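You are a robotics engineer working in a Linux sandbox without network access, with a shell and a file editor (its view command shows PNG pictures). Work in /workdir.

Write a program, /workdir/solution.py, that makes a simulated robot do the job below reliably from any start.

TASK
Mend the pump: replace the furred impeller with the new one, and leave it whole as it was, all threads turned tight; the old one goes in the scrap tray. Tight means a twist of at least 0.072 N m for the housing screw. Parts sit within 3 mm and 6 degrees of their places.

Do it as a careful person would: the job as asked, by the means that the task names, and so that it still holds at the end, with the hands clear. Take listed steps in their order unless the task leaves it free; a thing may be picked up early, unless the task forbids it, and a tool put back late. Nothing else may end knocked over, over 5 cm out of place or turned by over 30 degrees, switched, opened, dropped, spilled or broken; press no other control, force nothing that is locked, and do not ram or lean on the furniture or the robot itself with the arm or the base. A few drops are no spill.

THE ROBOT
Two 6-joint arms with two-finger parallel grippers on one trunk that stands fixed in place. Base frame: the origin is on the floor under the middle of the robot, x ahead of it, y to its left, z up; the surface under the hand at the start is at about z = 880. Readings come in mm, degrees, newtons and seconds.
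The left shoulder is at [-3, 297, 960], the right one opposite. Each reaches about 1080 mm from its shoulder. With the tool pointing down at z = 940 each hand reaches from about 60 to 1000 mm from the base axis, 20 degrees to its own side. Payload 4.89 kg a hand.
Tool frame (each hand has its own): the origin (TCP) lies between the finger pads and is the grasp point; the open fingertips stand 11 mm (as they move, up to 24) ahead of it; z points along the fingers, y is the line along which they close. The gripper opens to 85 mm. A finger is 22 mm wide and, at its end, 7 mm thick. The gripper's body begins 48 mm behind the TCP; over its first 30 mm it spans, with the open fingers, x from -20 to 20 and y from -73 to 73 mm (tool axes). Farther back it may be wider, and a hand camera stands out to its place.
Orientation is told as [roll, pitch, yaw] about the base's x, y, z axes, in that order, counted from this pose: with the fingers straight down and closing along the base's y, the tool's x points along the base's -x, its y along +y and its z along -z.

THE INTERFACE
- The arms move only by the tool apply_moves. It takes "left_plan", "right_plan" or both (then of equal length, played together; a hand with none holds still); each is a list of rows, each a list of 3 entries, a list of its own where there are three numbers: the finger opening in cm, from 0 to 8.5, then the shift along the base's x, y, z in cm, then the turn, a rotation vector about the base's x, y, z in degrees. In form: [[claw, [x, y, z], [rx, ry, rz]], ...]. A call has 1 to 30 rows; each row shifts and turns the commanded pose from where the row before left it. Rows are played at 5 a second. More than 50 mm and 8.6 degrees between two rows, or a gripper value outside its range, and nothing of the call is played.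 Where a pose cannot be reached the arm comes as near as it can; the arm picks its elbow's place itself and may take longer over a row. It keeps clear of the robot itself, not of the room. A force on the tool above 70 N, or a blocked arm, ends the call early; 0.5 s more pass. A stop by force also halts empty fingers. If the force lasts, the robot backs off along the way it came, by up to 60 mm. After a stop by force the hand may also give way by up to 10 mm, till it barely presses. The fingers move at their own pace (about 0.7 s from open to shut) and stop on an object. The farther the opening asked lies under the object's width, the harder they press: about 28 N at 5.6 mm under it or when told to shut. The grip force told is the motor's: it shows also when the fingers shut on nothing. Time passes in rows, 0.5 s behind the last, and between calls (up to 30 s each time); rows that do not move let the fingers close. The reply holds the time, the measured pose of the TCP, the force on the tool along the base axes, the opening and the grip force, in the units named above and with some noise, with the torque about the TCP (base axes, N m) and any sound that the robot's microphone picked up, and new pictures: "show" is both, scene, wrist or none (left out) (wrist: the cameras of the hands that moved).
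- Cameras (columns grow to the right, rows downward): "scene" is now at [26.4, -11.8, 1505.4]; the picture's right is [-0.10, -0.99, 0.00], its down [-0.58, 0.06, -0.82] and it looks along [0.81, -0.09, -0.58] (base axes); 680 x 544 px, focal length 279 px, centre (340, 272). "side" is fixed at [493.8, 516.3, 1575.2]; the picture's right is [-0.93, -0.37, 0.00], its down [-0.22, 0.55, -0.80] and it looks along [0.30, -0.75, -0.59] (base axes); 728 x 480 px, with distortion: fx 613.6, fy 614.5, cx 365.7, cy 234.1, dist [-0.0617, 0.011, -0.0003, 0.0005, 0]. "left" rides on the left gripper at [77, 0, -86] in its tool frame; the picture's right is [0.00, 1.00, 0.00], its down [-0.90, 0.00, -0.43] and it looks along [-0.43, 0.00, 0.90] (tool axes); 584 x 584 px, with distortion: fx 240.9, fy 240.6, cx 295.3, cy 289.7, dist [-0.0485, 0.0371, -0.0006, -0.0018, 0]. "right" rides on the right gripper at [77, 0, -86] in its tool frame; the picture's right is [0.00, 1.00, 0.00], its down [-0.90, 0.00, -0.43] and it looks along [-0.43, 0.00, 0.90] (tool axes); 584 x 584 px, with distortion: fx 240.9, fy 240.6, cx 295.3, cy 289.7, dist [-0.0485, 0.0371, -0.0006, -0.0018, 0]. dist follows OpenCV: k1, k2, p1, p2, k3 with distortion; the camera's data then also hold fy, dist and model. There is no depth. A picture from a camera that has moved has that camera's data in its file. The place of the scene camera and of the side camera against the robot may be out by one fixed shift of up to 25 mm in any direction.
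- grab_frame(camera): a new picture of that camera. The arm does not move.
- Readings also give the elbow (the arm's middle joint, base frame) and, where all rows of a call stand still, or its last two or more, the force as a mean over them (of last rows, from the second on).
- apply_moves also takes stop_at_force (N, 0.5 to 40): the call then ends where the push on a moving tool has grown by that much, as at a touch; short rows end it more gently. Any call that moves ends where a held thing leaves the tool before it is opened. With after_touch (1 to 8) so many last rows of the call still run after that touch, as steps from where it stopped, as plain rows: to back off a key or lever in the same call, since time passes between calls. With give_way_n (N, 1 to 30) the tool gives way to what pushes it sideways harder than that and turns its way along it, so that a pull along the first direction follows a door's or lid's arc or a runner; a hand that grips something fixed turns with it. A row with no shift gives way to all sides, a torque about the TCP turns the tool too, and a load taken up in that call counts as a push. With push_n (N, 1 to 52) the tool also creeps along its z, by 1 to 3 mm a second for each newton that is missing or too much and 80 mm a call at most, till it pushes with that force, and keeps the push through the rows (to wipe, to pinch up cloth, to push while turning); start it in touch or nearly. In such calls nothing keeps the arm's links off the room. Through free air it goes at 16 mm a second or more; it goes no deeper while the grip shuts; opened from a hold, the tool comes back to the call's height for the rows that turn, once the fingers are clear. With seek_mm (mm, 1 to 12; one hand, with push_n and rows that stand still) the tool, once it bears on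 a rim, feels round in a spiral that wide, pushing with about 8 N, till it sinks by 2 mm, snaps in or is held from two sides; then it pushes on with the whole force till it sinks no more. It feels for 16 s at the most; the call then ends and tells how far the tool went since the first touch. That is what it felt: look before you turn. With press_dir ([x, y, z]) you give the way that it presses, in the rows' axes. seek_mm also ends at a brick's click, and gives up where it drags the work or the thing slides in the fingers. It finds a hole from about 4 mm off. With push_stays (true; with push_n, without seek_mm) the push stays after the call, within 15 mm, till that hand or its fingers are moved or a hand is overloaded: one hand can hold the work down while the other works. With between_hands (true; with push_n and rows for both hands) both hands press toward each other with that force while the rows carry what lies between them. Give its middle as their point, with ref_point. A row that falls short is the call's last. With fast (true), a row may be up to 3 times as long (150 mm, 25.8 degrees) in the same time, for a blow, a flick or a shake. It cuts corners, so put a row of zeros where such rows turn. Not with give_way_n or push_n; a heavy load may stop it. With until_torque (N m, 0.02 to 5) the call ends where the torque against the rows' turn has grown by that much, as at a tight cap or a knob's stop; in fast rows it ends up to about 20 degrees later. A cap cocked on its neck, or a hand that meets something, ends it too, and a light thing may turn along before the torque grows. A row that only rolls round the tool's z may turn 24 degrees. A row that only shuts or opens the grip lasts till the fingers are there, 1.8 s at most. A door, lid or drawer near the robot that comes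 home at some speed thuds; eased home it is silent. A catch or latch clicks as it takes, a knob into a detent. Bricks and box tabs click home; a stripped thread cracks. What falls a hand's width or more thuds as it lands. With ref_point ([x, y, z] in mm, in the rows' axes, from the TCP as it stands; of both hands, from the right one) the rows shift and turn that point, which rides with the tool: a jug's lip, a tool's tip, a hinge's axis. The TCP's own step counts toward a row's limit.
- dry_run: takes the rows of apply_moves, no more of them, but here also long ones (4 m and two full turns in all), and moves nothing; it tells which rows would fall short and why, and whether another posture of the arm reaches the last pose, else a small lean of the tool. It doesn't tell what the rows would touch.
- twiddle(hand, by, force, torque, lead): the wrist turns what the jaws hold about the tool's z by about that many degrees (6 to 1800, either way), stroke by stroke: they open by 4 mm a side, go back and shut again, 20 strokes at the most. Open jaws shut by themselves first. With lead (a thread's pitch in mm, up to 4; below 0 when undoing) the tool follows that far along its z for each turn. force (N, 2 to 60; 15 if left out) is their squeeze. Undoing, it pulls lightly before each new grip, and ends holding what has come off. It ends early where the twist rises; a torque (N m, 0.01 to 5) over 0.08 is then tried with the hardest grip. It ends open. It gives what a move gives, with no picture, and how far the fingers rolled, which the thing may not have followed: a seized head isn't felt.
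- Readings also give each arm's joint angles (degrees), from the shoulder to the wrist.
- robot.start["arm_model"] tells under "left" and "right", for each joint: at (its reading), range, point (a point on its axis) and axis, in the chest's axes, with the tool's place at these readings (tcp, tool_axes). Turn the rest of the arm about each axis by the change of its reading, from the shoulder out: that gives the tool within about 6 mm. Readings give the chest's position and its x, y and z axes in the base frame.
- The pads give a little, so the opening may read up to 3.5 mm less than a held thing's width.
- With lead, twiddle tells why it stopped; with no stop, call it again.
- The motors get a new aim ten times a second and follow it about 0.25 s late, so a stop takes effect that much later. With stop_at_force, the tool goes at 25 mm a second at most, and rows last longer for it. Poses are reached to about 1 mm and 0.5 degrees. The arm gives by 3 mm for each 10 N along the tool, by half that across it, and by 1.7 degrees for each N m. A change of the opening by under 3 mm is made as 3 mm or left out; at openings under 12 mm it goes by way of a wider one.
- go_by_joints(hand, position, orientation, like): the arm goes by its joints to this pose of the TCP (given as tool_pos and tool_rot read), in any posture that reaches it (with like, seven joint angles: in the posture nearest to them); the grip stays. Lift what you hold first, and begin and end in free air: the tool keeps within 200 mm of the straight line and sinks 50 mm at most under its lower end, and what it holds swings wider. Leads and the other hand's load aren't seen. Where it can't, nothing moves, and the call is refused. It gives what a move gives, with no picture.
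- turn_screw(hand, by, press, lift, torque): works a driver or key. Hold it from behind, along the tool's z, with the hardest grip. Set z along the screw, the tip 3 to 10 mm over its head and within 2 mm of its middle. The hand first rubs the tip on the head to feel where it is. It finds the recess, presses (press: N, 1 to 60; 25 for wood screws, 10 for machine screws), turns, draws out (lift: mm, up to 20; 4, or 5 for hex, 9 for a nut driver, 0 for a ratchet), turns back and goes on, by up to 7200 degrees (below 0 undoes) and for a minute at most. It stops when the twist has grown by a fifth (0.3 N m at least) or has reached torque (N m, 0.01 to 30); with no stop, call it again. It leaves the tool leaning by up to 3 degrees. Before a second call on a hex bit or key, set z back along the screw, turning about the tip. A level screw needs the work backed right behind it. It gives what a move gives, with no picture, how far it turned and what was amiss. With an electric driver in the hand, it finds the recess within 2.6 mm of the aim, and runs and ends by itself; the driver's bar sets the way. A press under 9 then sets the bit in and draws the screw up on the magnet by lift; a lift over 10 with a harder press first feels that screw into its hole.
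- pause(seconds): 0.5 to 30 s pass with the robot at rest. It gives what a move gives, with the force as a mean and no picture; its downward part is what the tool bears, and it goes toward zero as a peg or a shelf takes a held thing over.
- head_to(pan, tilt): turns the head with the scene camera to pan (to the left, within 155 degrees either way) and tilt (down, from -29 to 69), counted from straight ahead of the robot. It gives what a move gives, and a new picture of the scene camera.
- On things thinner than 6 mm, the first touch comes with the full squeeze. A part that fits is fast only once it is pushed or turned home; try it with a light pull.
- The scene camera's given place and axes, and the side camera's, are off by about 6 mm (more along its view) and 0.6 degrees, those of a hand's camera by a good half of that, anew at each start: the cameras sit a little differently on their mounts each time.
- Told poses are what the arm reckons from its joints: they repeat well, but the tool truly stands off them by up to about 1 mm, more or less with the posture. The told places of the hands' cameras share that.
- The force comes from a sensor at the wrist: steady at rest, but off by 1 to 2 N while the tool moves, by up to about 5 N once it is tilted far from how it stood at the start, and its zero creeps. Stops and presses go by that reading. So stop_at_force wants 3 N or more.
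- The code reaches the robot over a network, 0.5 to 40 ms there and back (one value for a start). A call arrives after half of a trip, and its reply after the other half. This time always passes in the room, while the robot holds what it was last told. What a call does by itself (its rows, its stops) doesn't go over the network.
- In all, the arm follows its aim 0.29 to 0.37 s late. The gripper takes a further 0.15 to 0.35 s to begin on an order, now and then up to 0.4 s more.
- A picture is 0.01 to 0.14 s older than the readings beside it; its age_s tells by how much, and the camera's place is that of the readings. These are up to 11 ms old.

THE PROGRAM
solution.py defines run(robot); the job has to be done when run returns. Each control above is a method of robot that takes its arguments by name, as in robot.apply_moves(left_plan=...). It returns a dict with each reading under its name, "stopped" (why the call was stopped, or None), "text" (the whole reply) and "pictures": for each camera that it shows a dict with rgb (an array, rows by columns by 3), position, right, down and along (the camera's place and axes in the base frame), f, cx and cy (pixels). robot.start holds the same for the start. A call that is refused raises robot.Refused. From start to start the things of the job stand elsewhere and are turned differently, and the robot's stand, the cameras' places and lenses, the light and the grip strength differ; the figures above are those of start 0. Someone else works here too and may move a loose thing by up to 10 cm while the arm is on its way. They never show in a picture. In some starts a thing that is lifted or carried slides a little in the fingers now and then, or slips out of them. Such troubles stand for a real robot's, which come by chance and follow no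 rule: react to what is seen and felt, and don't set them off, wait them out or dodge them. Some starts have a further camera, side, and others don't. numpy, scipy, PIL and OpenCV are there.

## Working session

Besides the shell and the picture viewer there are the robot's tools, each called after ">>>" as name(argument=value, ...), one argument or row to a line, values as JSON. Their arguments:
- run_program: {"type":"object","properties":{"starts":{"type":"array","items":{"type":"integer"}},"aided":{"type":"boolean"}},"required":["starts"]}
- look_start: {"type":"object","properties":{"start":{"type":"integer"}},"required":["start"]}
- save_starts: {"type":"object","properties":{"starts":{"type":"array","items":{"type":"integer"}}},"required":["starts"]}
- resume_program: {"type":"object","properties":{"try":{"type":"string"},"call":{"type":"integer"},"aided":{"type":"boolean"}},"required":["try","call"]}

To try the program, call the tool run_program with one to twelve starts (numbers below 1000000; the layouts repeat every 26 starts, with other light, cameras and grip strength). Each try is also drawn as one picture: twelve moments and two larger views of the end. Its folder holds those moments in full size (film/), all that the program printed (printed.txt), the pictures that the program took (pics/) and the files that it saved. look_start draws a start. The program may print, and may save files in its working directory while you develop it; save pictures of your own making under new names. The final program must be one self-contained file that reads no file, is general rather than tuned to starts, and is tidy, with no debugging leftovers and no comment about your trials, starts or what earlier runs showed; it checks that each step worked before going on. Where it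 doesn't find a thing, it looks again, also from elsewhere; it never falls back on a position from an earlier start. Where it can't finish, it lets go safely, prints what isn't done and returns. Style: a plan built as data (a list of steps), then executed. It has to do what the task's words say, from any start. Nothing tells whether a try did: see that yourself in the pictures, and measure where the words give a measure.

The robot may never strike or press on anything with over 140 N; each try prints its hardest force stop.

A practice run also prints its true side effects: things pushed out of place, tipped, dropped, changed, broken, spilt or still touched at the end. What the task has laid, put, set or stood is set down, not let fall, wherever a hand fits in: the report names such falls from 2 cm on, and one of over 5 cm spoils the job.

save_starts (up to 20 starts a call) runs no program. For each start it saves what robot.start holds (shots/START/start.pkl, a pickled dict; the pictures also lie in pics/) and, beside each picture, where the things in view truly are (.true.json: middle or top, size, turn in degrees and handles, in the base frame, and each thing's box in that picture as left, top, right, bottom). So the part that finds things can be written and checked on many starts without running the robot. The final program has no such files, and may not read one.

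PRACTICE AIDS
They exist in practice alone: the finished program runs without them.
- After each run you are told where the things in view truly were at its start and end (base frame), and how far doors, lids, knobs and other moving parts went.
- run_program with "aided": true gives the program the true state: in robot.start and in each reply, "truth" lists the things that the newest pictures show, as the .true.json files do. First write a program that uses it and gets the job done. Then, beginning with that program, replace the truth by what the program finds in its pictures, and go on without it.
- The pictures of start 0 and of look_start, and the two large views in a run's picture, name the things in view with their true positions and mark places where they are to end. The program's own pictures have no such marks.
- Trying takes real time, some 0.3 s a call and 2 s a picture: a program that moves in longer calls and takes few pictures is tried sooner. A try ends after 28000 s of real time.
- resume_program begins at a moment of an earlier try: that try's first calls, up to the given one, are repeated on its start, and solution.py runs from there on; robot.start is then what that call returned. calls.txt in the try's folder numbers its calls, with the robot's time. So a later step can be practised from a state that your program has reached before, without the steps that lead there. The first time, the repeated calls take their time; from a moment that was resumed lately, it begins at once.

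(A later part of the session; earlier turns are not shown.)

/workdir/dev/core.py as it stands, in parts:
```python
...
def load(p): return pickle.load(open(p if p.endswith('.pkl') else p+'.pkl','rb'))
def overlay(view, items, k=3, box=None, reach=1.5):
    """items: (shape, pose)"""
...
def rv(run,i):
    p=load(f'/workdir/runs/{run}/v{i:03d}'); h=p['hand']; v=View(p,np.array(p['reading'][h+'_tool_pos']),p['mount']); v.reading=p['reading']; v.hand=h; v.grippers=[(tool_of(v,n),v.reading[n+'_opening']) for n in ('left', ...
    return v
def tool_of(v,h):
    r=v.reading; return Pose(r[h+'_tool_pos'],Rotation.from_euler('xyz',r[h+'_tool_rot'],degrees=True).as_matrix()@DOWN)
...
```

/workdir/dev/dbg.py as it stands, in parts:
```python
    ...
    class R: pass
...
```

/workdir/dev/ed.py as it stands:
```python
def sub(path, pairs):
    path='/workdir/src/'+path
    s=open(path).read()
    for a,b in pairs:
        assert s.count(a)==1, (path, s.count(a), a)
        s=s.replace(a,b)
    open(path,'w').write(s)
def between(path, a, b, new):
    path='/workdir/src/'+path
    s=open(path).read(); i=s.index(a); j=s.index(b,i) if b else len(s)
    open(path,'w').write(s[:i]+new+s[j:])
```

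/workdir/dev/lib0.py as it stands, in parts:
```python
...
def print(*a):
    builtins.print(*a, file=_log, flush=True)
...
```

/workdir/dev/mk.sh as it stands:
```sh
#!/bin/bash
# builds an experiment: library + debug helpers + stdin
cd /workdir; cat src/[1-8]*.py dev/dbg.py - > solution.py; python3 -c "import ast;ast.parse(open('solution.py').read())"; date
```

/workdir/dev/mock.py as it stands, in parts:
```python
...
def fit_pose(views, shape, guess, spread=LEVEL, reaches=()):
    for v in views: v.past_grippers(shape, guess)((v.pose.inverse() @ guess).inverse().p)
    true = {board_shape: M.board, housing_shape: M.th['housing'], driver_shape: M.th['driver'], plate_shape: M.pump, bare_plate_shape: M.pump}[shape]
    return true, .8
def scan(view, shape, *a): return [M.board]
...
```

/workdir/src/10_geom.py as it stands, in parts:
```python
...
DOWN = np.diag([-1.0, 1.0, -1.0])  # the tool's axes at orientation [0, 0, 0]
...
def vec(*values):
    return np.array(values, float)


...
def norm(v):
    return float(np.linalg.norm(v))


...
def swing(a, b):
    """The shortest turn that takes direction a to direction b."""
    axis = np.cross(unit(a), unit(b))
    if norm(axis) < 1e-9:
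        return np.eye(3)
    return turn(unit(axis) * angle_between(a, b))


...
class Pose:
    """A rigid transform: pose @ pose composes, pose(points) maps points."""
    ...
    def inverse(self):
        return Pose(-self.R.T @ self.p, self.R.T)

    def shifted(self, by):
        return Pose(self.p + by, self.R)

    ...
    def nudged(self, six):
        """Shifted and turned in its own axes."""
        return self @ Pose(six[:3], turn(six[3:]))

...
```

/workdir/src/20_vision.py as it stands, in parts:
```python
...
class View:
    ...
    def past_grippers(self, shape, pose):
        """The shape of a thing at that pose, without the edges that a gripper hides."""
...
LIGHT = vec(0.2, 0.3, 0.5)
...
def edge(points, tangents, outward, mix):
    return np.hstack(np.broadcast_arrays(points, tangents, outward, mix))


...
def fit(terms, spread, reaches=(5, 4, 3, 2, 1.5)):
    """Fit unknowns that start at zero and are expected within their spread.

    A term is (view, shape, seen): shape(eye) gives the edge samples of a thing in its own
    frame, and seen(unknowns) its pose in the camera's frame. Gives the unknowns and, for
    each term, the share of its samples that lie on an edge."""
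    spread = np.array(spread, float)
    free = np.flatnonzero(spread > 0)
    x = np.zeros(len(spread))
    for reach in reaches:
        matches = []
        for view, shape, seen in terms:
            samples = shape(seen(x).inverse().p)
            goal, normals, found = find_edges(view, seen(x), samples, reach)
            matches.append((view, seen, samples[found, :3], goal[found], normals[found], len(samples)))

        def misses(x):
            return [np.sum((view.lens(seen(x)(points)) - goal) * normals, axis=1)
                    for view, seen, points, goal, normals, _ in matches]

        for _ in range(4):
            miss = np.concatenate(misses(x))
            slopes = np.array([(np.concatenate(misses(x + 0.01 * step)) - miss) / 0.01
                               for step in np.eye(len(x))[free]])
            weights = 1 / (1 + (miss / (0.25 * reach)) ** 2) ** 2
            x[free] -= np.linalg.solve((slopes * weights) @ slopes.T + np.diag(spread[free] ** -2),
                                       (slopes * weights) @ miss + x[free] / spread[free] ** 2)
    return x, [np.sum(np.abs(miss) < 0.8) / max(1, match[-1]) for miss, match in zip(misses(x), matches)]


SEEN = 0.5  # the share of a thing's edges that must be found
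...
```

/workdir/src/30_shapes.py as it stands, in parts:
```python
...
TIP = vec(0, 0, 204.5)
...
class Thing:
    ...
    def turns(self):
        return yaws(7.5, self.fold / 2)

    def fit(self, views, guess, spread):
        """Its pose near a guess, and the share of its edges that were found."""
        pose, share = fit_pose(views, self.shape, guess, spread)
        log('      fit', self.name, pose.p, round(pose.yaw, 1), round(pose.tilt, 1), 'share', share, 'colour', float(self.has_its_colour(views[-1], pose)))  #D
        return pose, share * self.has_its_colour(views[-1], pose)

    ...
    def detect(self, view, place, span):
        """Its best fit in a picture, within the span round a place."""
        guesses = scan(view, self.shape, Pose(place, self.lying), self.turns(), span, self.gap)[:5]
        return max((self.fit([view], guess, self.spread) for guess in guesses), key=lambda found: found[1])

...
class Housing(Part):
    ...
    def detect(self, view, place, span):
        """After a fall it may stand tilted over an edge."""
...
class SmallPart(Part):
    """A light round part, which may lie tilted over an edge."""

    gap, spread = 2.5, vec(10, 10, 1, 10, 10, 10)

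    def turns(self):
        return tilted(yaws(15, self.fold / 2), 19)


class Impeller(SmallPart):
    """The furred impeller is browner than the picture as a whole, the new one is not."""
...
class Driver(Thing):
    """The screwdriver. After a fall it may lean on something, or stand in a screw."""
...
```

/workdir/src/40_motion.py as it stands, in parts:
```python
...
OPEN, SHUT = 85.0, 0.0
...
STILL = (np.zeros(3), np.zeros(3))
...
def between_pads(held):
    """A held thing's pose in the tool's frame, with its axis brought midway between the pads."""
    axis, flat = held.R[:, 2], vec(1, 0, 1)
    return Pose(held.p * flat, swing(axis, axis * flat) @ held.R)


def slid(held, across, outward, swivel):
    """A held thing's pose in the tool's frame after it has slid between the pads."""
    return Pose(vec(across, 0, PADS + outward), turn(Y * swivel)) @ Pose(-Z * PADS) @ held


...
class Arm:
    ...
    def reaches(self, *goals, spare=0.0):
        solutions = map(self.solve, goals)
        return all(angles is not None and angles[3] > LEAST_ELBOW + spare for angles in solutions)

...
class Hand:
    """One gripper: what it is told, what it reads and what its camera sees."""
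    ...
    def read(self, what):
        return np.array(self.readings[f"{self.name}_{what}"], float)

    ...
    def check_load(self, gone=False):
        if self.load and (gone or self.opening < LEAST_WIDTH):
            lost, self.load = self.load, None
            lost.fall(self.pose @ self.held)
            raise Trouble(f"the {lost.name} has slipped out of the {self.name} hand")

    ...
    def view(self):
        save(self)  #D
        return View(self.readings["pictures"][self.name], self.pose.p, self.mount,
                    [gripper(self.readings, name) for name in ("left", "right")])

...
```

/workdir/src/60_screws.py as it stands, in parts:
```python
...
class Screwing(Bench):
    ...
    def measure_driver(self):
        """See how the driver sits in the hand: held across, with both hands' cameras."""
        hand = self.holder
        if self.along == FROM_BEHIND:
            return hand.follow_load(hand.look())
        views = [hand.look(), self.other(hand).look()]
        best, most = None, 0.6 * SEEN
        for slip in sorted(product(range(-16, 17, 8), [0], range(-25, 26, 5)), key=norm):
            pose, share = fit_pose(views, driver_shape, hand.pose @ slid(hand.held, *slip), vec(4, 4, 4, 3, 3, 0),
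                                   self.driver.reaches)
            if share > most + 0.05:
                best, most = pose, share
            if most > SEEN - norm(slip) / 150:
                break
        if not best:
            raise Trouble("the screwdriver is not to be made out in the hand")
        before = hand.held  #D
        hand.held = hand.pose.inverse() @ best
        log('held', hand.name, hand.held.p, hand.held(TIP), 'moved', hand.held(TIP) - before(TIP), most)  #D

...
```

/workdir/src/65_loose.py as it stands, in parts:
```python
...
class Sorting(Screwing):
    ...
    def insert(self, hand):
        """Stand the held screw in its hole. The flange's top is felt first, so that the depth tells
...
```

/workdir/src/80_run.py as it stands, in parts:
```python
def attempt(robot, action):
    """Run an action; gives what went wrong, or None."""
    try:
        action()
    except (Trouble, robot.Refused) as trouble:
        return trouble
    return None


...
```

```bash
cd /workdir && cat runs/047_start216/printed.txt | cut -c1-200; grep -n "TROUBLE" runs/047_start216/log.txt; grep -n "pic 150" runs/047_start216/log.txt; awk '/pic 148 /,/pic 162 /' runs/047_start216/log.txt | cut -c1-200 | head -70; cat dev/t68.py
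```

```text
[ WARN:0@915.380] global loadsave.cpp:1063 imwrite_ Unsupported depth image for selected encoder is fallbacked to CV_8U.
Trying to fit the new impeller: the new impeller does not sit right.
Trying to tighten the first screw: the screwdriver's tip has not met the screw.
Trying to tighten the first screw: the screwdriver's tip has not met the screw.
Trying to tighten the first screw: the screwdriver's tip has not met the screw.
Trying to tighten the first screw: the screwdriver's tip has not met the screw.
Trying to fetch the first screw: the screwdriver has slipped out of the right hand.
Trying to tighten the first screw: the screwdriver is not to be made out in the hand.
Not done: tighten the first screw; tighten the second screw; put the screwdriver back; clear the hands.
241:TROUBLE the new impeller does not sit right t 520.7
330:TROUBLE the screwdriver's tip has not met the screw t 729.1
390:TROUBLE the screwdriver's tip has not met the screw t 932.1
447:TROUBLE the screwdriver's tip has not met the screw t 1124.5
511:TROUBLE the screwdriver's tip has not met the screw t 1331.3
526:TROUBLE the screwdriver has slipped out of the right hand t 1391.5
554:TROUBLE the screwdriver is not to be made out in the hand t 1461.5
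540:  pic 150 left
  pic 148 left
  pic 149 left
      speck 0 [ 581.26 -234.4   894.66] -167.32 0.62
      speck 0 [ 591.47 -429.6   894.83] -95.8 0.53
      speck -10.0 [ 582.09 -238.17  884.63] -168.27 0.58
  pic 150 left
STEP tighten the first screw t 1431.8
  pic 151 right
      fit screwdriver [ 854.88 -163.61  885.01] -1.1 93.2 share 0.07 colour 1.0
      fit screwdriver [ 961.75 -165.54  897.05] -1.7 93.0 share 0.82 colour 1.0
      fit screwdriver [ 955.24 -262.32  907.05] -178.7 92.9 share 0.36 colour 1.0
      fit screwdriver [871.12 -74.31 903.57] -176.2 93.0 share 0.3 colour 1.0
  pic 152 right
      fit screwdriver [ 961.55 -165.23  897.25] -1.7 93.1 share 0.85 colour 1.0
  pic 153 right
      fit screwdriver [ 960.77 -165.52  898.9 ] -1.5 93.9 share 0.56 colour 1.0
grip t 1450.2 right [956.8, -207.9, 909.1] [-15.4, -4.1, 88.8] F [0.6, -0.8, 0.8] T [0.06, 0.13, 0.05] op 33.9 37.1 J 41.5 -83.6 
  pic 154 right
  pic 155 left
TROUBLE the screwdriver is not to be made out in the hand t 1461.5
roll -15.44
   STOP right 1482.0 stopped in row 10 (right hand): the force on the tool changed by as much as was asked; the commanded pose now lies on the row's line, as far along as 
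  pic 156 right
      fit screwdriver [ 850.68 -142.85  908.33] -0.1 93.5 share 0.87 colour 1.0
import sys; sys.path.insert(0,'/workdir/dev')
from core import *
run=sys.argv[1]
ims=[rv(run,int(i)).rgb for i in sys.argv[2:]]
ims=[np.array(zoom(im,(142,100,442,400),2,0)) for im in ims]
while len(ims)%3: ims.append(ims[0]*0)
cv2.imwrite('/tmp/a.png',np.vstack([np.hstack(ims[k:k+3]) for k in range(0,len(ims),3)])[...,::-1])
```

```bash
cd /workdir && cat > /tmp/t.py <<'E'
import sys; sys.path.insert(0,'/workdir/dev')
from core import *
r='047_start216'
v3=rv(r,153); 
vs=[rv(r,154),rv(r,155)]
p=pickle.load(open(f'runs/{r}/v153.pkl','rb'))
d=Driver()
pose,share=d.detect(rv(r,152),vec(961,-165,897),30); print(pose.p,share)
pose,share=fit_pose([rv(r,152),v3],driver_shape,pose,vec(6,6,6,6,6,0)); print(pose.p,pose.tilt,share)
g=Pose([956.8, -207.9, 909.1],Rotation.from_euler('xyz',[-15.4, -4.1, 88.8],degrees=True).as_matrix()@DOWN)
held=between_pads(g.inverse()@pose); print(held.p, held(TIP))
tool=tool_of(vs[0],'right'); print(tool.p, vs[0].reading['right_opening'])
ims=[overlay(v,[(driver_shape,tool@held)],k=2,box=(100,60,484,444)) for v in vs]
cv2.imwrite('/tmp/a.png',np.hstack(ims)[...,::-1])
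for slip in sorted(product(range(-16, 17, 8), [0,6,12], range(-25, 26, 5)), key=norm)[:60]:
    out=[fit_pose(w, driver_shape, tool @ slid(held, *slip), vec(4, 4, 4, 3, 3, 0), d.reaches)[1] for w in (vs,vs[:1],vs[1:])]
    if max(out)>0.3: print(slip,np.round(out,2))
E
python3 /tmp/t.py
```

```text
      fit screwdriver [ 961.54 -165.22  897.27] -1.7 93.0 share 0.85 colour 1.0
[ 961.53903025 -165.21545006  897.26886443] 0.8514056224899599
[ 960.7694404  -165.52635189  898.93986396] 93.87481112249694 0.5684647302904564
[-41.61242847   0.          13.51441406] [162.88492107   0.          12.47324593]
[ 820.    54.5 1092.8] 33.9
(0, 0, 0) [0.27 0.44 0.65]
(0, 0, -5) [0.12 0.47 0.18]
(0, 0, 5) [0.35 0.37 0.47]
(0, 6, 0) [0.24 0.46 0.35]
(0, 6, -5) [0.2  0.41 0.16]
(0, 6, 5) [0.33 0.34 0.49]
(-8, 0, 0) [0.18 0.19 0.35]
(8, 0, 0) [0.2  0.47 0.58]
(-8, 0, 5) [0.16 0.16 0.32]
(8, 0, -5) [0.17 0.44 0.21]
(8, 0, 5) [0.29 0.38 0.45]
(0, 0, -10) [0.12 0.37 0.12]
(0, 0, 10) [0.2  0.4  0.25]
(8, 6, 0) [0.17 0.46 0.27]
(-8, 6, -5) [0.1  0.44 0.11]
(8, 6, -5) [0.16 0.3  0.18]
(8, 6, 5) [0.21 0.42 0.46]
(0, 6, -10) [0.14 0.36 0.08]
(0, 6, 10) [0.29 0.37 0.35]
(0, 12, 0) [0.18 0.46 0.22]
(8, 0, 10) [0.13 0.38 0.22]
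(0, 12, -5) [0.13 0.45 0.12]
(0, 12, 5) [0.17 0.31 0.34]
(-8, 6, -10) [0.13 0.38 0.1 ]
(8, 6, 10) [0.15 0.29 0.33]
(-8, 12, 0) [0.17 0.45 0.12]
(8, 12, 0) [0.13 0.39 0.19]
(0, 0, -15) [0.1  0.33 0.09]
(0, 0, 15) [0.11 0.4  0.26]
(-8, 12, -5) [0.07 0.44 0.12]
(-8, 12, 5) [0.14 0.19 0.35]
(0, 12, -10) [0.12 0.4  0.12]
(0, 12, 10) [0.24 0.29 0.37]
(-16, 0, 0) [0.18 0.22 0.37]
(16, 0, 0) [0.1  0.14 0.39]
(0, 6, -15) [0.13 0.36 0.12]
(0, 6, 15) [0.17 0.36 0.18]
(-8, 0, -15) [0.12 0.31 0.12]
(8, 0, 15) [0.13 0.34 0.1 ]
(-8, 12, 10) [0.17 0.16 0.3 ]
```

View /tmp/a.png

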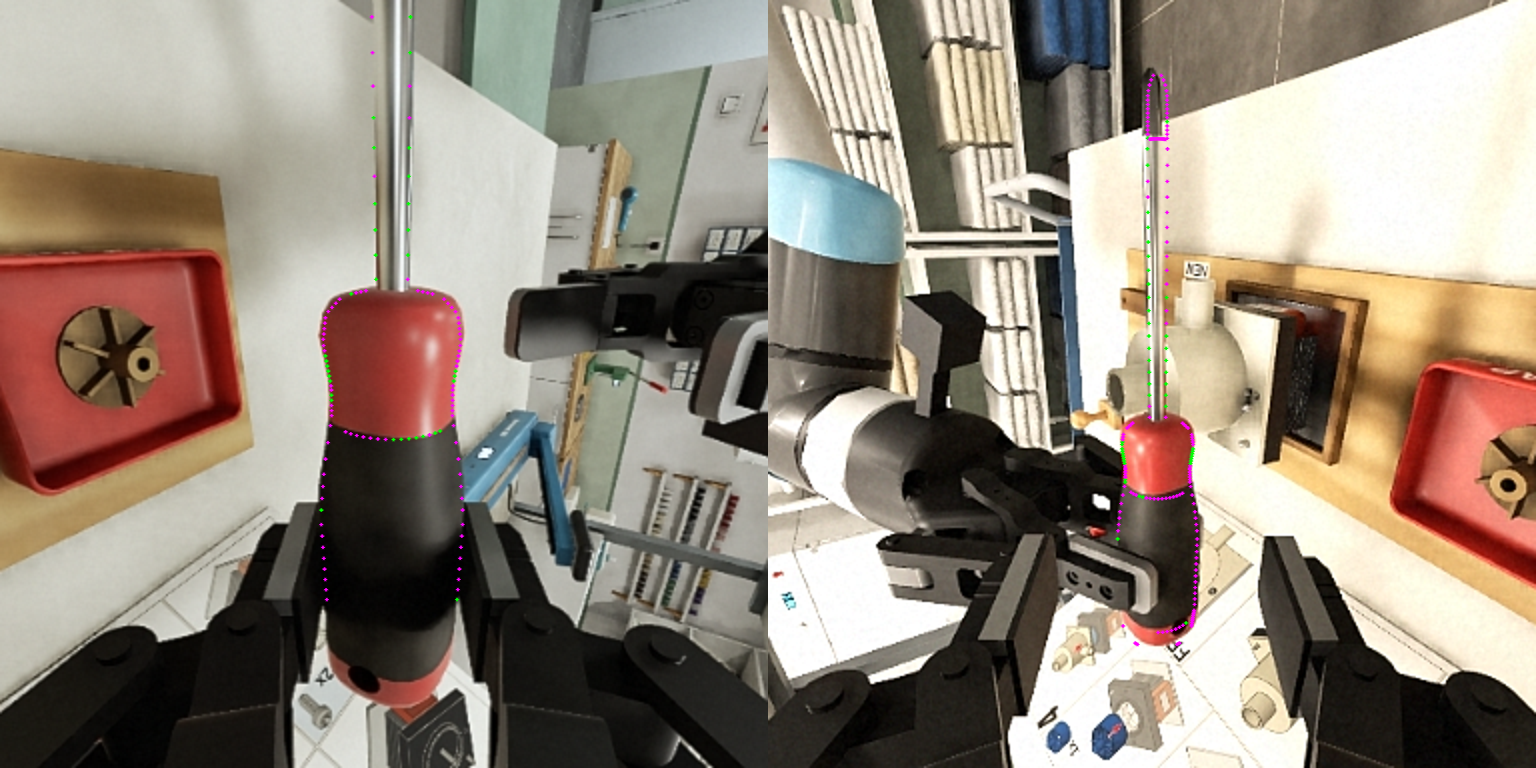

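```bash
cd /workdir && grep -h "^held" runs/04[0-9]_start*/log.txt runs/05*/log.txt | awk '{print $NF}' | sort -n | awk '{a[NR]=$1} END {print NR; for(i=1;i<=25;i++) printf "%s ", a[i]; print ""; for(q=1;q<=9;q++) printf "%s ", a[int(NR*q/10)]; print ""}'; grep -H "^held" runs/04[0-9]_start*/log.txt runs/05*/log.txt | awk '$NF<0.42' | cut -c1-200; cat dev/t74.py
```

```text
198
0.36 0.37 0.38 0.4 0.4 0.4 0.41 0.41 0.41 0.42 0.42 0.42 0.42 0.43 0.43 0.44 0.44 0.44 0.44 0.44 0.44 0.44 0.44 0.45 0.45 
0.44 0.47 0.5 0.52 0.53 0.55 0.57 0.59 0.62 
runs/040_start206/log.txt:held left [-86.63   1.4    7.69] [117.85  -0.6    9.15] moved [-0.54 -0.6   1.12] 0.41
runs/046_start324/log.txt:held right [-42.25  -0.24  12.04] [162.24  -0.28  13.15] moved [-0.38 -0.28  1.03] 0.41
runs/047_start212/log.txt:held left [-85.38  -0.1    4.08] [119.11  -0.23   6.33] moved [ 0.63 -0.23  0.55] 0.41
runs/047_start212/log.txt:held left [-84.77  -0.84   8.37] [119.72   0.84   9.1 ] moved [0.45 0.84 1.93] 0.38
runs/047_start214/log.txt:held right [-41.25  -0.19   6.68] [162.57  -1.    23.33] moved [ 0.11 -1.    8.73] 0.36
runs/047_start220/log.txt:held left [-85.27  -0.85   6.79] [119.23   0.28   6.81] moved [0.63 0.28 1.35] 0.4
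runs/047_start221/log.txt:held left [-85.32  -1.1    7.86] [119.17   0.69   6.25] moved [0.23 0.69 0.68] 0.4
runs/052_start355/log.txt:held right [-41.6   0.2  10.6] [162.89  -0.21  11.54] moved [ 0.45 -0.21  0.66] 0.37
runs/052_start359/log.txt:held left [-86.39  -1.01   7.2 ] [118.09   0.58   4.89] moved [ 0.69  0.58 -0.39] 0.4
import re,sys,glob,ast,numpy as np
def arr(s): return np.array([float(v) for v in s.split()])
for d in sorted(glob.glob('/workdir/runs/%s_start*'%sys.argv[1])):
    L=open(d+'/log.txt').read().split('\n'); print('==',d[-3:]); cur=None; yaw=None; inscrew=False
    for i,l in enumerate(L):
        g=re.match(r'      in hand housing jump (\S+) \[.*?\] \[(.*?)\] (\S+)',l)
        if g: yaw=(g[3],g[2]); inscrew=False
        if l.startswith('      mid'): inscrew=True
        g=re.match(r'      ease (\d+) \[(.*?)\] \[(.*?)\] \[(.*?)\]',l)
        if g and not inscrew:
            if cur is None: cur=[]
            row=(int(g[1]),arr(g[2]),arr(g[3]),arr(g[4]))
            if cur and cur[-1][0]==row[0]: cur[-1]=row
            else: cur.append(row)
        elif cur is not None:
            seat=next((m for m in L[i:i+12] if m.startswith('SEAT')),'FAIL')
            print('  inhand',yaw,'probes',len(cur),seat[13:60])
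            if len(cur)>2 or len(sys.argv)>2:
                for k,p,f,t in cur: print('       ',k,p,f,t)
            cur=None
```

```bash
cd /workdir && nproc && cat > dev/t80.py <<'E'
import sys; sys.path.insert(0,'/workdir/dev')
from core import *
import re
from multiprocessing import Pool
cv2.setNumThreads(1)
def log(*a): pass
src=open('/workdir/src/20_vision.py').read()
exec(src.replace("np.abs(miss) < 0.8)","np.abs(miss) < 0.8 * reaches[-1] / 1.5)"))
def arr(s): return np.array([float(v) for v in s.split()])
cases=[]
for f in sorted(glob.glob('/workdir/runs/04[67]_start*/log.txt')+glob.glob('/workdir/runs/052_start*/log.txt')):
    L=open(f).read().split('\n')
    for i,l in enumerate(L):
        m=re.match(r'held (\w+) \[(.*?)\] \[(.*?)\] moved .* (\S+)$',l)
        if m: cases.append((f.split('/')[-2],int(L[i-2].split()[1]),m[1],arr(m[2]),arr(m[3]),float(m[4])))
cases.append(('047_start216',154,'right',vec(-41.6,0,13.5),vec(162.9,0,12.5),0.27))
def one(c):
    r,i,h,p,tip,sh=c
    vs=[rv(r,i),rv(r,i+1)]; tool=tool_of(vs[0],h); held=Pose(p,swing(Z,tip-p))
    pose,good=fit_pose(vs,driver_shape,tool@held,vec(4,4,4,3,3,0),(8,6,4,3))
    d=norm(pose(TIP)-tool(tip)); bad=0; conv=0
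    for slip in [(0,0,10),(0,0,-10),(8,0,0),(-8,0,0),(0,0,20),(16,0,-15),(-16,0,5),(0,6,0),(0,12,0)]:
        q,s=fit_pose(vs,driver_shape,tool@slid(held,*slip),vec(4,4,4,3,3,0),(8,6,4,3))
        e=max(norm(q(Z*z)-pose(Z*z)) for z in (0,100))
        if e>2.5: bad=max(bad,s)
        else: conv+=1
    return sh,good,d,bad,conv
with Pool(8) as P: R=np.array(P.map(one,cases))
print(np.percentile(R,[0,2,10,50,90,98,100],axis=0).round(2)); print(R[-1].round(2)); print(np.sort(R[:,1]-R[:,3])[:10].round(2))
E
time python3 dev/t80.py
```

```text
2
[[0.27 0.38 0.01 0.2  0.  ]
 [0.38 0.53 0.02 0.21 0.  ]
 [0.44 0.56 0.04 0.25 1.  ]
 [0.53 0.67 0.12 0.44 2.  ]
 [0.62 0.79 0.37 0.52 3.  ]
 [0.68 0.83 0.71 0.55 3.  ]
 [0.7  0.84 2.54 0.61 3.  ]]
[0.27 0.38 1.78 0.29 1.  ]
[-0.03  0.02  0.04  0.04  0.06  0.07  0.08  0.08  0.08  0.09]
real	0m33.696s
user	1m5.917s
sys	0m0.569s
```

```bash
cd /workdir && python3 - <<'E'
s=open('dev/t80.py').read()
s=s.replace("""exec(src.replace("np.abs(miss) < 0.8)","np.abs(miss) < 0.8 * reaches[-1] / 1.5)"))""","""
def fit_pose(views, shape, guess, spread, reaches):
    terms = [(view, view.past_grippers(shape, guess),
              lambda x, start=view.pose.inverse() @ guess, k=k: start.nudged(x[:6]).shifted(k * x[6:])) for view,k in zip(views,(1,0))]
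    x, shares = fit(terms, np.r_[spread,1,1,1], (8,6,4,3,2,1.5))
    return guess.nudged(x[:6]), float(min(shares))
""")
open('dev/t81.py','w').write(s.replace('Pool(8)','Pool(2)'))
E
time python3 dev/t81.py
```

```text
[[0.27 0.33 0.05 0.14 0.  ]
 [0.38 0.39 0.11 0.14 1.  ]
 [0.44 0.49 0.2  0.17 1.  ]
 [0.53 0.55 0.49 0.32 2.  ]
 [0.62 0.65 1.02 0.4  3.  ]
 [0.68 0.68 1.46 0.44 3.  ]
 [0.7  0.69 2.86 0.54 3.  ]]
[0.27 0.33 2.52 0.32 1.  ]
[0.01 0.02 0.02 0.06 0.07 0.11 0.11 0.12 0.13 0.13]
real	0m54.902s
user	1m46.294s
sys	0m0.578s
```

```bash
cd /workdir && python3 - <<'E'
import sys; sys.path.insert(0,'dev')
from ed import *
sub('src/60_screws.py',[("best, most = None, 0.6 * SEEN","best, most = None, 0.3 * SEEN"),
("sorted(product(range(-16, 17, 8), [0], range(-25, 26, 5)), key=norm)","sorted(product(range(-16, 17, 8), (0, 8), range(-25, 26, 5)), key=norm)")])
sub('src/30_shapes.py',[("""        guesses = scan(view, self.shape, Pose(place, self.lying), self.turns(), span, self.gap)[:5]
""","""        guesses = scan(view, self.shape, Pose(place, self.lying), self.turns(), span, max(self.gap, span / 65))[:5]
""")])
E
cat > /tmp/t.py <<'E'
import sys,time; sys.path.insert(0,'/workdir/dev')
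from core import *
r='052_start359'
new=Impeller("new impeller", LIGHT, (0.485, 0.72))
for zs in (4,10):
  new.spread=vec(10,10,zs,10,10,10)
  for i,span,pl in ((62,110,vec(783,-102,885)),(63,110,vec(783,-102,885)),(64,260,vec(745,-102,885))):
    t=time.time(); p,s=new.detect(rv(r,i),pl,span); print(zs,i,p.p,p.tilt,s,time.time()-t)
E
python3 /tmp/t.py
```

```text
      fit new impeller [ 773.23 -149.05  896.37] -6.8 20.2 share 0.75 colour 1.0
      fit new impeller [715.7  -48.47 884.51] -14.8 17.5 share 0.13 colour 1.0
      fit new impeller [693.55 -77.52 884.93] -32.8 20.9 share 0.15 colour 1.0
      fit new impeller [ 816.13 -111.76  883.61] 18.6 16.2 share 0.17 colour 0.0
      fit new impeller [716.85   2.41 885.53] 6.5 3.8 share 0.16 colour 1.0
4 62 [ 773.22636805 -149.04976944  896.37283593] 20.17766753857557 0.75 5.5060107707977295
      fit new impeller [ 773.73 -149.82  896.85] -6.8 20.6 share 1.0 colour 1.0
      fit new impeller [ 815.93 -114.63  884.31] -29.7 16.3 share 0.17 colour 0.0
      fit new impeller [778.45 -51.63 885.72] -31.0 19.5 share 0.12 colour 1.0
      fit new impeller [ 741.87 -149.51  885.8 ] -33.6 23.3 share 0.19 colour 1.0
      fit new impeller [720.91 -24.86 884.92] -12.6 21.7 share 0.1 colour 1.0
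4 63 [ 773.72724884 -149.82376003  896.84524676] 20.649346234916795 1.0 5.330224990844727Traceback (most recent call last):
  File "<stdin>", line 3, in <module>
  File "/workdir/dev/ed.py", line 3, in sub
    s=open(path).read()
      ~~~~^^^^^^
FileNotFoundError: [Errno 2] No such file or directory: '/workdir/src/src/60_screws.py'
Traceback (most recent call last):
  File "/tmp/t.py", line 8, in <module>
    t=time.time(); p,s=new.detect(rv(r,i),pl,span); print(zs,i,p.p,p.tilt,s,time.time()-t)
                       ~~~~~~~~~~^^^^^^^^^^^^^^^^^
  File "/workdir/src/30_shapes.py", line 158, in detect
    guesses = scan(view, self.shape, Pose(place, self.lying), self.turns(), span, self.gap)[:5]
              ~~~~^^^^^^^^^^^^^^^^^^^^^^^^^^^^^^^^^^^^^^^^^^^^^^^^^^^^^^^^^^^^^^^^^^^^^^^^^
  File "/workdir/src/20_vision.py", line 257, in scan
    step = (view.colours(inner) - view.colours(outer)) * view.inside(inner)[..., None]
            ~~~~~~~~~~~~^^^^^^^
  File "/workdir/src/20_vision.py", line 53, in colours
    return cv2.remap(self.smooth, pixels.astype(np.float32), None, cv2.INTER_CUBIC,
           ~~~~~~~~~^^^^^^^^^^^^^^^^^^^^^^^^^^^^^^^^^^^^^^^^^^^^^^^^^^^^^^^^^^^^^^^
cv2.error: OpenCV(4.12.0) /io/opencv/modules/imgproc/src/imgwarp.cpp:1713: error: (-215:Assertion failed) dst.cols < SHRT_MAX && dst.rows < SHRT_MAX && src.cols < SHRT_MAX && src.rows < SHRT_MAX in function 'remap'
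```

```bash
cd /workdir && python3 - <<'E'
import sys; sys.path.insert(0,'dev')
from ed import *
sub('60_screws.py',[("best, most = None, 0.6 * SEEN","best, most = None, 0.3 * SEEN"),
("sorted(product(range(-16, 17, 8), [0], range(-25, 26, 5)), key=norm)","sorted(product(range(-16, 17, 8), (0, 8), range(-25, 26, 5)), key=norm)")])
sub('30_shapes.py',[("""        guesses = scan(view, self.shape, Pose(place, self.lying), self.turns(), span, self.gap)[:5]
""","""        guesses = scan(view, self.shape, Pose(place, self.lying), self.turns(), span, max(self.gap, span / 65))[:5]
"""),
('''"""A light round part, which may lie tilted over an edge."""

    gap, spread = 2.5, vec(10, 10, 1, 10, 10, 10)''','''"""A light round part, which may lie tilted over an edge or on a peg."""

    gap, spread = 2.5, vec(10, 10, 4, 10, 10, 10)''')])
sub('80_run.py',[("except (Trouble, robot.Refused) as trouble:","except (Trouble, robot.Refused, cv2.error, np.linalg.LinAlgError) as trouble:")])
E
python3 /tmp/t.py | grep -v "share 0.[0-3]"; cat dev/mockall.sh; cat dev/brief.py; grep -c . runs/052_start338/calls.txt; grep -E "fit (strainer|new imp|furred)" runs/052_start338/log.txt | head -40
```

```text
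      fit new impeller [ 773.23 -149.05  896.37] -6.8 20.2 share 0.75 colour 1.0
4 62 [ 773.22636805 -149.04976944  896.37283593] 20.17766753857557 0.75 5.537304401397705
      fit new impeller [ 773.73 -149.82  896.85] -6.8 20.6 share 1.0 colour 1.0
4 63 [ 773.72724884 -149.82376003  896.84524676] 20.649346234916795 1.0 5.206204652786255
      fit new impeller [ 777.7  -148.21  886.04] -26.9 19.1 share 0.51 colour 1.0
4 64 [ 777.70285545 -148.20921941  886.03901924] 19.13389545099247 0.5140845070422535 11.567461967468262
      fit new impeller [ 773.07 -149.58  900.24] -6.9 20.5 share 0.88 colour 1.0
10 62 [ 773.06556106 -149.5837314   900.23970021] 20.45655402309077 0.8785714285714286 5.0336737632751465
      fit new impeller [ 773.31 -149.17  898.83] -6.8 20.7 share 1.0 colour 1.0
10 63 [ 773.31394948 -149.17354483  898.83302197] 20.7122235958565 1.0 4.859344005584717
      fit new impeller [ 772.91 -149.4   899.13] -28.5 20.5 share 0.68 colour 1.0
10 64 [ 772.91080876 -149.39762888  899.12676147] 20.474408742142668 0.6830985915492958 11.863710165023804
#!/bin/bash
cd /workdir; (python3 dev/mock.py "range(0,13)" "${1:-()}" > /tmp/m1.txt 2>&1 & python3 dev/mock.py "range(13,26)" "${1:-()}" > /tmp/m2.txt 2>&1; wait); cat /tmp/m1.txt /tmp/m2.txt | awk '{k=$1; if(k==p && (k=="ELBOW"||k=="WRIST")) c++; else {if(c) print "      (+"c")"; c=0; print}; p=k}' | grep -v ^Done | cut -c1-${2:-100}
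import sys,re
# usage: brief.py RUN [t0 t1]
run=sys.argv[1]; t0,t1=(map(float,sys.argv[2:4]) if len(sys.argv)>2 else (0,1e9))
t=0; row=''; pic=''
def nums(s): return [[float(x) for x in a.split()] for a in re.findall(r'\[([^]]*)\]',s)]
for l in open(f'/workdir/runs/{run}/log.txt'):
    l=re.sub(r'\s+',' ',l.strip()).replace('[ ','[').replace(' ]',']')
    m=re.search(r'(?:^stroke| t|STOP \w+) (\d+\.\d+)',l)
    if m: t=float(m.group(1))
    if l.startswith('pic'): pic=l.split()[1]; continue
    if not t0<=t<=t1: continue
    if l.startswith('stroke'):
        a,f=nums(l); row=f'{t:.0f} ({a[0]:.1f} {a[1]:.1f}) h{a[2]:.1f} F{f[2]:.0f} q{l.split()[-2]}'
    elif l.startswith('in hand screwdriver'):
        w=l.split(); row+=f' |p{pic} j{float(w[4]):.1f} pad{float(w[-2]):.1f} s{w[-1]}'
    elif l.startswith('pump'): a=nums(l)[-1]; print('  ',row,f'tip {a[0]:.1f} {a[1]:.1f}'); row=''
    elif l.startswith(('held','SEAT','in hand','plate','taken','reckoned','T housing screw')): print(row,f'p{pic}',l[:110]); row=''
    elif l.startswith('twist'): print(row,'twist',l.split()[1],end=';'); row=''
    elif l.startswith('straightened'): print('straightened',t,nums(l)[2])
    elif l.startswith(('TROUBLE','contact','STEP','heights','roll','left','grip for')): print(row,l[:130]); row=''
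    elif l.startswith('STOP') and ('force on the tool' not in l or 'N' in l[-1]) and 'torque' not in l: print(l[:130])
    elif l.startswith('grip t'): print('grip',*l.split()[2:4],l[l.index('op '):][:12])
609
      fit new impeller [ 713.62 -298.25  888.42] -3.1 18.7 share 0.61 colour 1.0
      fit new impeller [ 695.82 -296.6   889.07] -12.3 19.5 share 0.34 colour 1.0
      fit new impeller [ 851.27 -166.06  888.98] 0.4 18.0 share 0.19 colour 1.0
      fit new impeller [ 745.89 -284.4   889.06] -34.0 22.8 share 0.25 colour 1.0
      fit new impeller [ 710.5  -326.89  889.02] -3.7 20.3 share 0.2 colour 1.0
      fit new impeller [ 713.81 -298.27  888.48] 22.5 18.9 share 0.93 colour 1.0
      fit new impeller [ 743.95 -255.64  888.5 ] 0.6 19.1 share 0.21 colour 1.0
      fit new impeller [ 746.81 -260.88  888.63] -11.3 22.4 share 0.24 colour 1.0
      fit new impeller [ 705.22 -289.24  888.75] -0.5 21.1 share 0.27 colour 1.0
      fit new impeller [ 747.64 -234.77  888.92] -30.2 24.7 share 0.19 colour 1.0
      fit new impeller [ 713.89 -297.41  889.31] 21.8 18.8 share 0.83 colour 1.0
      fit new impeller [ 697.69 -296.87  888.45] -13.4 15.0 share 0.32 colour 1.0
      fit new impeller [ 743.89 -252.04  889.34] 2.8 23.5 share 0.24 colour 1.0
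      fit new impeller [ 856.63 -183.56  888.67] -22.7 3.6 share 0.14 colour 1.0
      fit new impeller [ 851.72 -200.62  888.27] -15.9 19.2 share 0.28 colour 0.0
      fit strainer [ 795.12 -121.63  954.97] 0.0 1.1 share 0.95 colour 1.0
      fit strainer [ 795.07 -121.37  955.35] 0.0 1.0 share 0.87 colour 1.0
      fit strainer [ 795.65 -121.04  954.68] -0.0 0.0 share 0.9 colour 1.0
      fit strainer [665.31 -24.85 878.4 ] -0.2 0.4 share 0.89 colour 1.0
      fit furred impeller [ 795.25 -121.19  954.78] 0.1 0.7 share 0.87 colour 1.0
      fit furred impeller [ 795.2  -121.42  955.83] 0.1 0.3 share 0.83 colour 1.0
      fit furred impeller [ 795.59 -121.21  954.68] 0.1 0.0 share 0.8 colour 1.0
      fit furred impeller [824.99   2.28 891.7 ] 1.0 0.5 share 0.93 colour 1.0
      fit new impeller [ 713.2  -298.42  887.92] 22.3 18.4 share 0.94 colour 1.0
      fit new impeller [ 713.32 -298.35  887.43] 22.3 18.4 share 0.84 colour 1.0
      fit new impeller [ 795.67 -121.26  955.34] 63.8 0.1 share 0.96 colour 1.0
      fit strainer [665.39 -24.87 878.14] -0.0 0.6 share 0.91 colour 1.0
      fit strainer [665.56 -25.33 878.74] -0.1 0.2 share 0.88 colour 1.0
      fit strainer [665.64 -25.22 878.68] -0.1 0.0 share 0.88 colour 1.0
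      fit strainer [ 795.4  -121.09  955.44] 0.4 0.2 share 0.92 colour 1.0
```

```bash
cd /workdir && sed -i 's/gap, spread = 2.5, vec(10, 10, 4, 10, 10, 10)/gap, spread = 2.5, vec(10, 10, 8, 10, 10, 10)/' src/30_shapes.py && cat > dev/drop.py <<'E'

# practice only: lets go of held things at random moments
import random
CHANCE = {'screwdriver': 0.10, 'screw': 0.25, 'housing': 0.25, 'strainer': 0.3, 'furred impeller': 0.4, 'new impeller': 0.4}
_rng = random.Random()
_dropped = Counter()
_take_up, _play, _run = Hand.take_up, Hand.play, run
def take_up(self, thing, pose):
    _take_up(self, thing, pose)
    self.drop_at = None
    if _rng.random() < CHANCE[thing.name] and not _dropped[id(thing)]:
        self.drop_at = self.readings['t'] + (_rng.uniform(2, 8.5) if thing.name != 'screwdriver' else _rng.uniform(2, 14))
def play(self, steps, **options):
    due = getattr(self, 'drop_at', None)
    if self.load and due and not ({'push_n', 'ref_point', 'until_torque'} & set(options)) and norm(np.sum([s for s, _ in steps], axis=0)) > 3:
        k = int((due - self.readings['t']) / 0.2)
        if k < len(steps) + 2:
            k = min(max(k, 1), len(steps))
            self.drop_at = None
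            stopped = _play(self, steps[:k], **{a: b for a, b in options.items() if a != 'show' or k == len(steps)})
            if stopped: return stopped
            _dropped[id(self.load)] += 1
            log('INJECT', self.load.name, self.name, 't', self.readings['t'], 'at', (self.pose @ self.held).p)
            load, self.load = self.load, None
            self.claw = min(OPEN, self.opening + (3 if isinstance(load, Screw) else 4))
            _play(self, [STILL] * 3)
            self.claw = SHUT
            _play(self, [STILL]); _play(self, [STILL])
            self.load = load
            self.check_load()
            return _play(self, steps[k:], **options) if k < len(steps) else None
    return _play(self, steps, **options)
Hand.take_up, Hand.play = take_up, play
def run(robot):
    _rng.seed(int(1000 * sum(robot.start['left_tool_pos']) + 77 * sum(robot.start['right_tool_pos'])))
    _run(robot)
E
dev/mk.sh < dev/drop.py; sed -n 1,200p dev/mock.py | head -120
```

```text
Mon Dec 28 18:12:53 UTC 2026
"""Kinematic stand-in for the robot: checks logic and reach only."""
import sys, os, json, glob, pickle, builtins
os.makedirs('/tmp/mock', exist_ok=True); os.chdir('/tmp/mock')
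for _f in sorted(glob.glob('/workdir/src/*.py')) + ['/workdir/dev/dbg.py']: exec(compile(open(_f).read(), _f, 'exec'))
def save(*a): pass
cv2.imwrite = lambda *a: None
def solid(profile): return np.vstack([circle(z * Z, np.interp(z, *np.array(profile).T), count=36)[:, :3] for z in np.r_[np.arange(0, profile[-1][0], 5), np.array(profile)[:, 0]]])
HULL = dict(housing=np.vstack([solid(HOUSING), rectangle(50, 56, 5)[:, :3]] + [circle((x, 0, 35), 14, axes=(Y, Z), count=16)[:, :3] for x in (-68, -55, -42)]), strainer=solid(STRAINER), old=solid(IMPELLER), new=solid(IMPELLER),
            tray=rectangle(*TRAY_HALF, TRAY_TOP)[:, :3], driver=solid(DRIVER), motor=np.vstack([rectangle(50, 56, z)[:, :3] for z in (0, -15, -30)]),
            card=np.vstack([line((158 + z * .35, -140, z), (158 + z * .35, 300, z), X, gap=15)[:, :3] for z in range(0, 260, 15)]))
class Refused(Exception): pass
class Mock:
    Refused = Refused
    def __init__(self, s, events=()):
        d = pickle.load(open(f'/workdir/shots/{s}/start.pkl', 'rb')); self.start = d; self.t = 0; self.calls = 0; self.pics = 0
        T = {}
        for f in glob.glob(f'/workdir/shots/{s}/pics/*.true.json'):
            for t in json.load(open(f))['things']: T[t['name']] = t
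        h = T['pump housing']['centre']; self.board = upright((h[0] + 9, h[1], 890))
        self.pump = self.board.shifted(Z * 66)
        c = T.get('cross screwdriver', dict(centre=self.board((60, -175, 15)), yaw=-90)); yaw = c['yaw']
        drv = Pose((0, 0, 0), turn(Z * (yaw + 90)) @ turn(X * 93.2)); drv.p = vec(*c['centre'][:2], 907) - drv.R[:, 2] * vec(102, 102, 0)
        n = T.get('new impeller', dict(centre=self.board((-30, -140, 13)), tilt=0, foot_top_z=[890]))
        new = Pose((*n['centre'][:2], n['foot_top_z'][0]))
        if n['tilt'] > 5: R = turn(Y * -n['tilt']); new = Pose(vec(*n['centre']) - R @ Z * 13.5, R)
        tr_ = T.get('drainpump scrap') or T.get('scrap tray')
        tray = upright((*(tr_.get('top') or tr_['centre'])[:2], 890), tr_['yaw']) if tr_ else self.board @ upright((10, 180, 0), 90)
        self.th = dict(housing=self.pump, strainer=self.pump, old=self.pump, new=new, tray=tray, driver=drv)
        self.th['s0'], self.th['s1'] = (Pose(self.pump(p + Z * 12)) for p in SCREWS)
        self.screw = [6.8, 6.8]; self.over = [0, 0]
        chest = Pose(d['chest position'], np.array(d['chest axes'], float).T)
        self.arm = {n: Arm(d['arm_model'][n], chest) for n in ('left', 'right')}
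        self.cmd = {n: gripper(d, n)[0] for n in self.arm}; self.op = {n: 85. for n in self.arm}
        self.q = {n: self.arm[n].at for n in self.arm}; self.hold = {n: None for n in self.arm}
        self.events = list(events); self.F = 0; self.Tq = 0; self.push = 0
    def reply(self, stopped=None, show=()):
        self.calls += 1
        r = dict(t=round(self.t, 1), stopped=stopped, text='', pictures={})
        for n, c in self.cmd.items():
            c = c.shifted(Z * self.push) if self.hold[n] else c
            r[n + '_tool_pos'] = list(np.round(c.p, 1)); r[n + '_tool_rot'] = list(Rotation.from_matrix(c.R @ DOWN.T).as_euler('xyz', degrees=True))
            r[n + '_opening'] = self.op[n]; r[n + '_wrist_force'] = [0, 0, self.push * 3]; r[n + '_wrist_torque'] = list(-c.R[:, 2] * self.Tq); r[n + '_grip_force'] = 0
            r[n + '_joint angles'] = list(np.round(self.q[n], 1))
            if n in show:
                self.pics += 1
                cam = c @ CAMERA
                r['pictures'][n] = dict(rgb=np.full((584, 584, 3), 120, np.uint8), position=cam.p, right=cam.R[:, 0], down=cam.R[:, 1], along=cam.R[:, 2], f=240, cx=292, cy=292)
        return r
    def head_to(self, pan, tilt):
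        r = self.reply(); r['pictures']['scene'] = self.start['pictures']['scene']; return r
    def grab_frame(self, camera): return self.reply()
    def pause(self, seconds): self.t += seconds; return self.reply()
    def support(self, name, p):
        if name == 'driver': return 907
        if name in ('s0', 's1'): return 968 if min(norm((p - self.pump(q))[:2]) for q in SCREWS) < 1.5 else 975 if norm((p - self.pump.p)[:2]) < 56 else 894.5 if p[0] > self.board.p[0] - 75 else 884.5
        if norm((p - self.pump.p)[:2]) < 30: return 956
        if norm((p - self.th['tray'].p)[:2]) < 30: return 894
        return 890 if p[0] > self.board.p[0] - 75 else 880
    def clearance(self, n, tool):
        held = [h[0] for h in self.hold.values() if h]
        def warn(what):
            if (what, n) != self.last or self.t > self.last_t + 3: builtins.print('   CLOSE', n, what, round(self.t), np.round(tool.p - self.pump.p))
            self.last, self.last_t = (what, n), self.t
        pts = {k: self.th[k](HULL[k]) for k in self.th if k not in held and k in HULL}
        pts['motor'] = self.pump(HULL['motor']); pts['card'] = self.board(HULL['card'])
        for k, p in pts.items():
            local = tool.inverse()(p); local = local[(np.abs(local[:, :2]).max(axis=1) > 20) | (local[:, 2] < -30)] if k != 'motor' else local
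            if k in ('old', 'strainer', 'new') and norm(self.th[k].p - self.th['housing'].p) < 20: continue
            if k == 'driver' and abs(tool.inverse()(self.th[k](Z * 60))[1]) < 4: continue
            if not fits_in(Pose(), self.op[n], self.op[n], local, 2.0): warn(k)
        if self.hold[n] and self.hold[n][0] == 'driver':
            d = tool @ self.hold[n][1]
            for k, p in pts.items():
                q = d.inverse()(p); r = np.interp(q[:, 2], *np.array(DRIVER).T, -99, -99)
                if (np.hypot(q[:, 0], q[:, 1]) < r + 4.5).any() and not (k in ('housing', 'motor') and min(norm((self.pump.inverse()(d(TIP)) - s)[:2]) for s in SCREWS) < 4): warn('driver-' + k)
        o = 'left' if n == 'right' else 'right'
        mine = tool(np.vstack([rectangle(37, 57, z, gap=12)[:, :3] for z in range(-50, -250, -20)] + [CAMERA.p + 26 * v for v in np.vstack([np.eye(3), -np.eye(3)])]))
        if not fits_in(self.cmd[o], self.op[o], self.op[o], mine, 3.0): warn('other hand')
    last, last_t = None, 0
    def apply_moves(self, left_plan=None, right_plan=None, show=None, stop_at_force=None, until_torque=None, ref_point=None, push_n=None, seek_mm=None, press_dir=None):
        n, plan = ('left', left_plan) if left_plan else ('right', right_plan); assert 1 <= len(plan) <= 30
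        json.dumps([plan, ref_point]); stopped = None
        ref = self.cmd[n].R.T @ np.array(ref_point) if ref_point else np.zeros(3)
        c = self.cmd[n]
        for claw, sh, by in plan:
            sh = np.array(sh) * 10; new = c.turned(turn(by), c(ref)).shifted(sh); roll = np.array(by) @ c.R[:, 2]
            pure = norm(np.array(by) - roll * c.R[:, 2]) < 0.3 and norm(sh) < .01
            if norm(new.p - c.p) > 50 or norm(by) > (24 if pure else 8.6): raise AssertionError(('row too long', sh, by))
            c = new
        for claw, sh, by in plan:
            sh = np.array(sh) * 10; c = self.cmd[n]; new = c.turned(turn(by), c(ref)).shifted(sh)
            self.t += max(0.2, norm(sh) / 25 if stop_at_force else 0)
            q = self.arm[n].solve(new)
            if q is None: builtins.print('   UNREACHABLE', n, np.round(new.p), round(self.t)); stopped = 'fell short'; break
            if abs(q[6]) > 172 or abs(q[6] - self.q[n][6]) > 60: builtins.print('   WRIST', n, q[6], self.q[n][6], round(self.t))
            if q[3] < 9: builtins.print('   ELBOW', n, q[3], round(self.t))
            self.q[n] = q; self.cmd[n] = new; self.push = 0
            if not self.hold[n] and stop_at_force:
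                b = new.inverse()(self.th['driver'].p)
                if norm(b[:2]) < 5 and b[2] < -49.3: self.cmd[n] = new = backed(new, -49.3 - b[2]); stopped = 'palm'
            for t in (0.5, 1.0): self.clearance(n, Pose(c.p + t * (new.p - c.p), turn(np.array(by) * t) @ c.R))
            if self.hold[n]:
                name, rel = self.hold[n]; pose = new @ rel
                if name == 'driver' and abs(pose.R[2, 2]) > .9:
                    for k, s in enumerate(SCREWS):
                        tip = self.pump.inverse()(pose(TIP)) - s
                        if norm(tip[:2]) < 2 and tip[2] < self.screw[k] + 1:
                            self.push = max(0, self.screw[k] - tip[2]); roll = np.array(by) @ new.R[:, 2]
                            v = self.screw[k] - roll / 280 * .6
                            if v < 6.8: self.over[k] += roll
                            self.Tq = self.over[k] * .0065; self.screw[k] = min(12.0, max(6.8, v))
                            if stop_at_force or until_torque and self.Tq > until_torque: stopped = 'touch'
                    if not self.push: self.Tq = 0
                elif name in ('s0', 's1') and not stop_at_force: self.push = max(0, self.support(name, pose.p) - pose.p[2])
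                elif pose.p[2] < self.support(name, pose.p) - .01 and sh[2] < 0:
                    self.cmd[n] = new = new.shifted(Z * (self.support(name, pose.p) - pose.p[2])); stopped = 'touch'
                if name == 'housing' and sh[2] > 0 and min(self.screw) < 11.8 and pose.p[2] < 965: stopped = 'stuck'; self.cmd[n] = new = c
                self.th[name] = new @ rel
                if claw > 1: self.hold[n] = None
                if self.events and self.events[0][0] == name and self.th[name].p[2] > self.events[0][1]:
```

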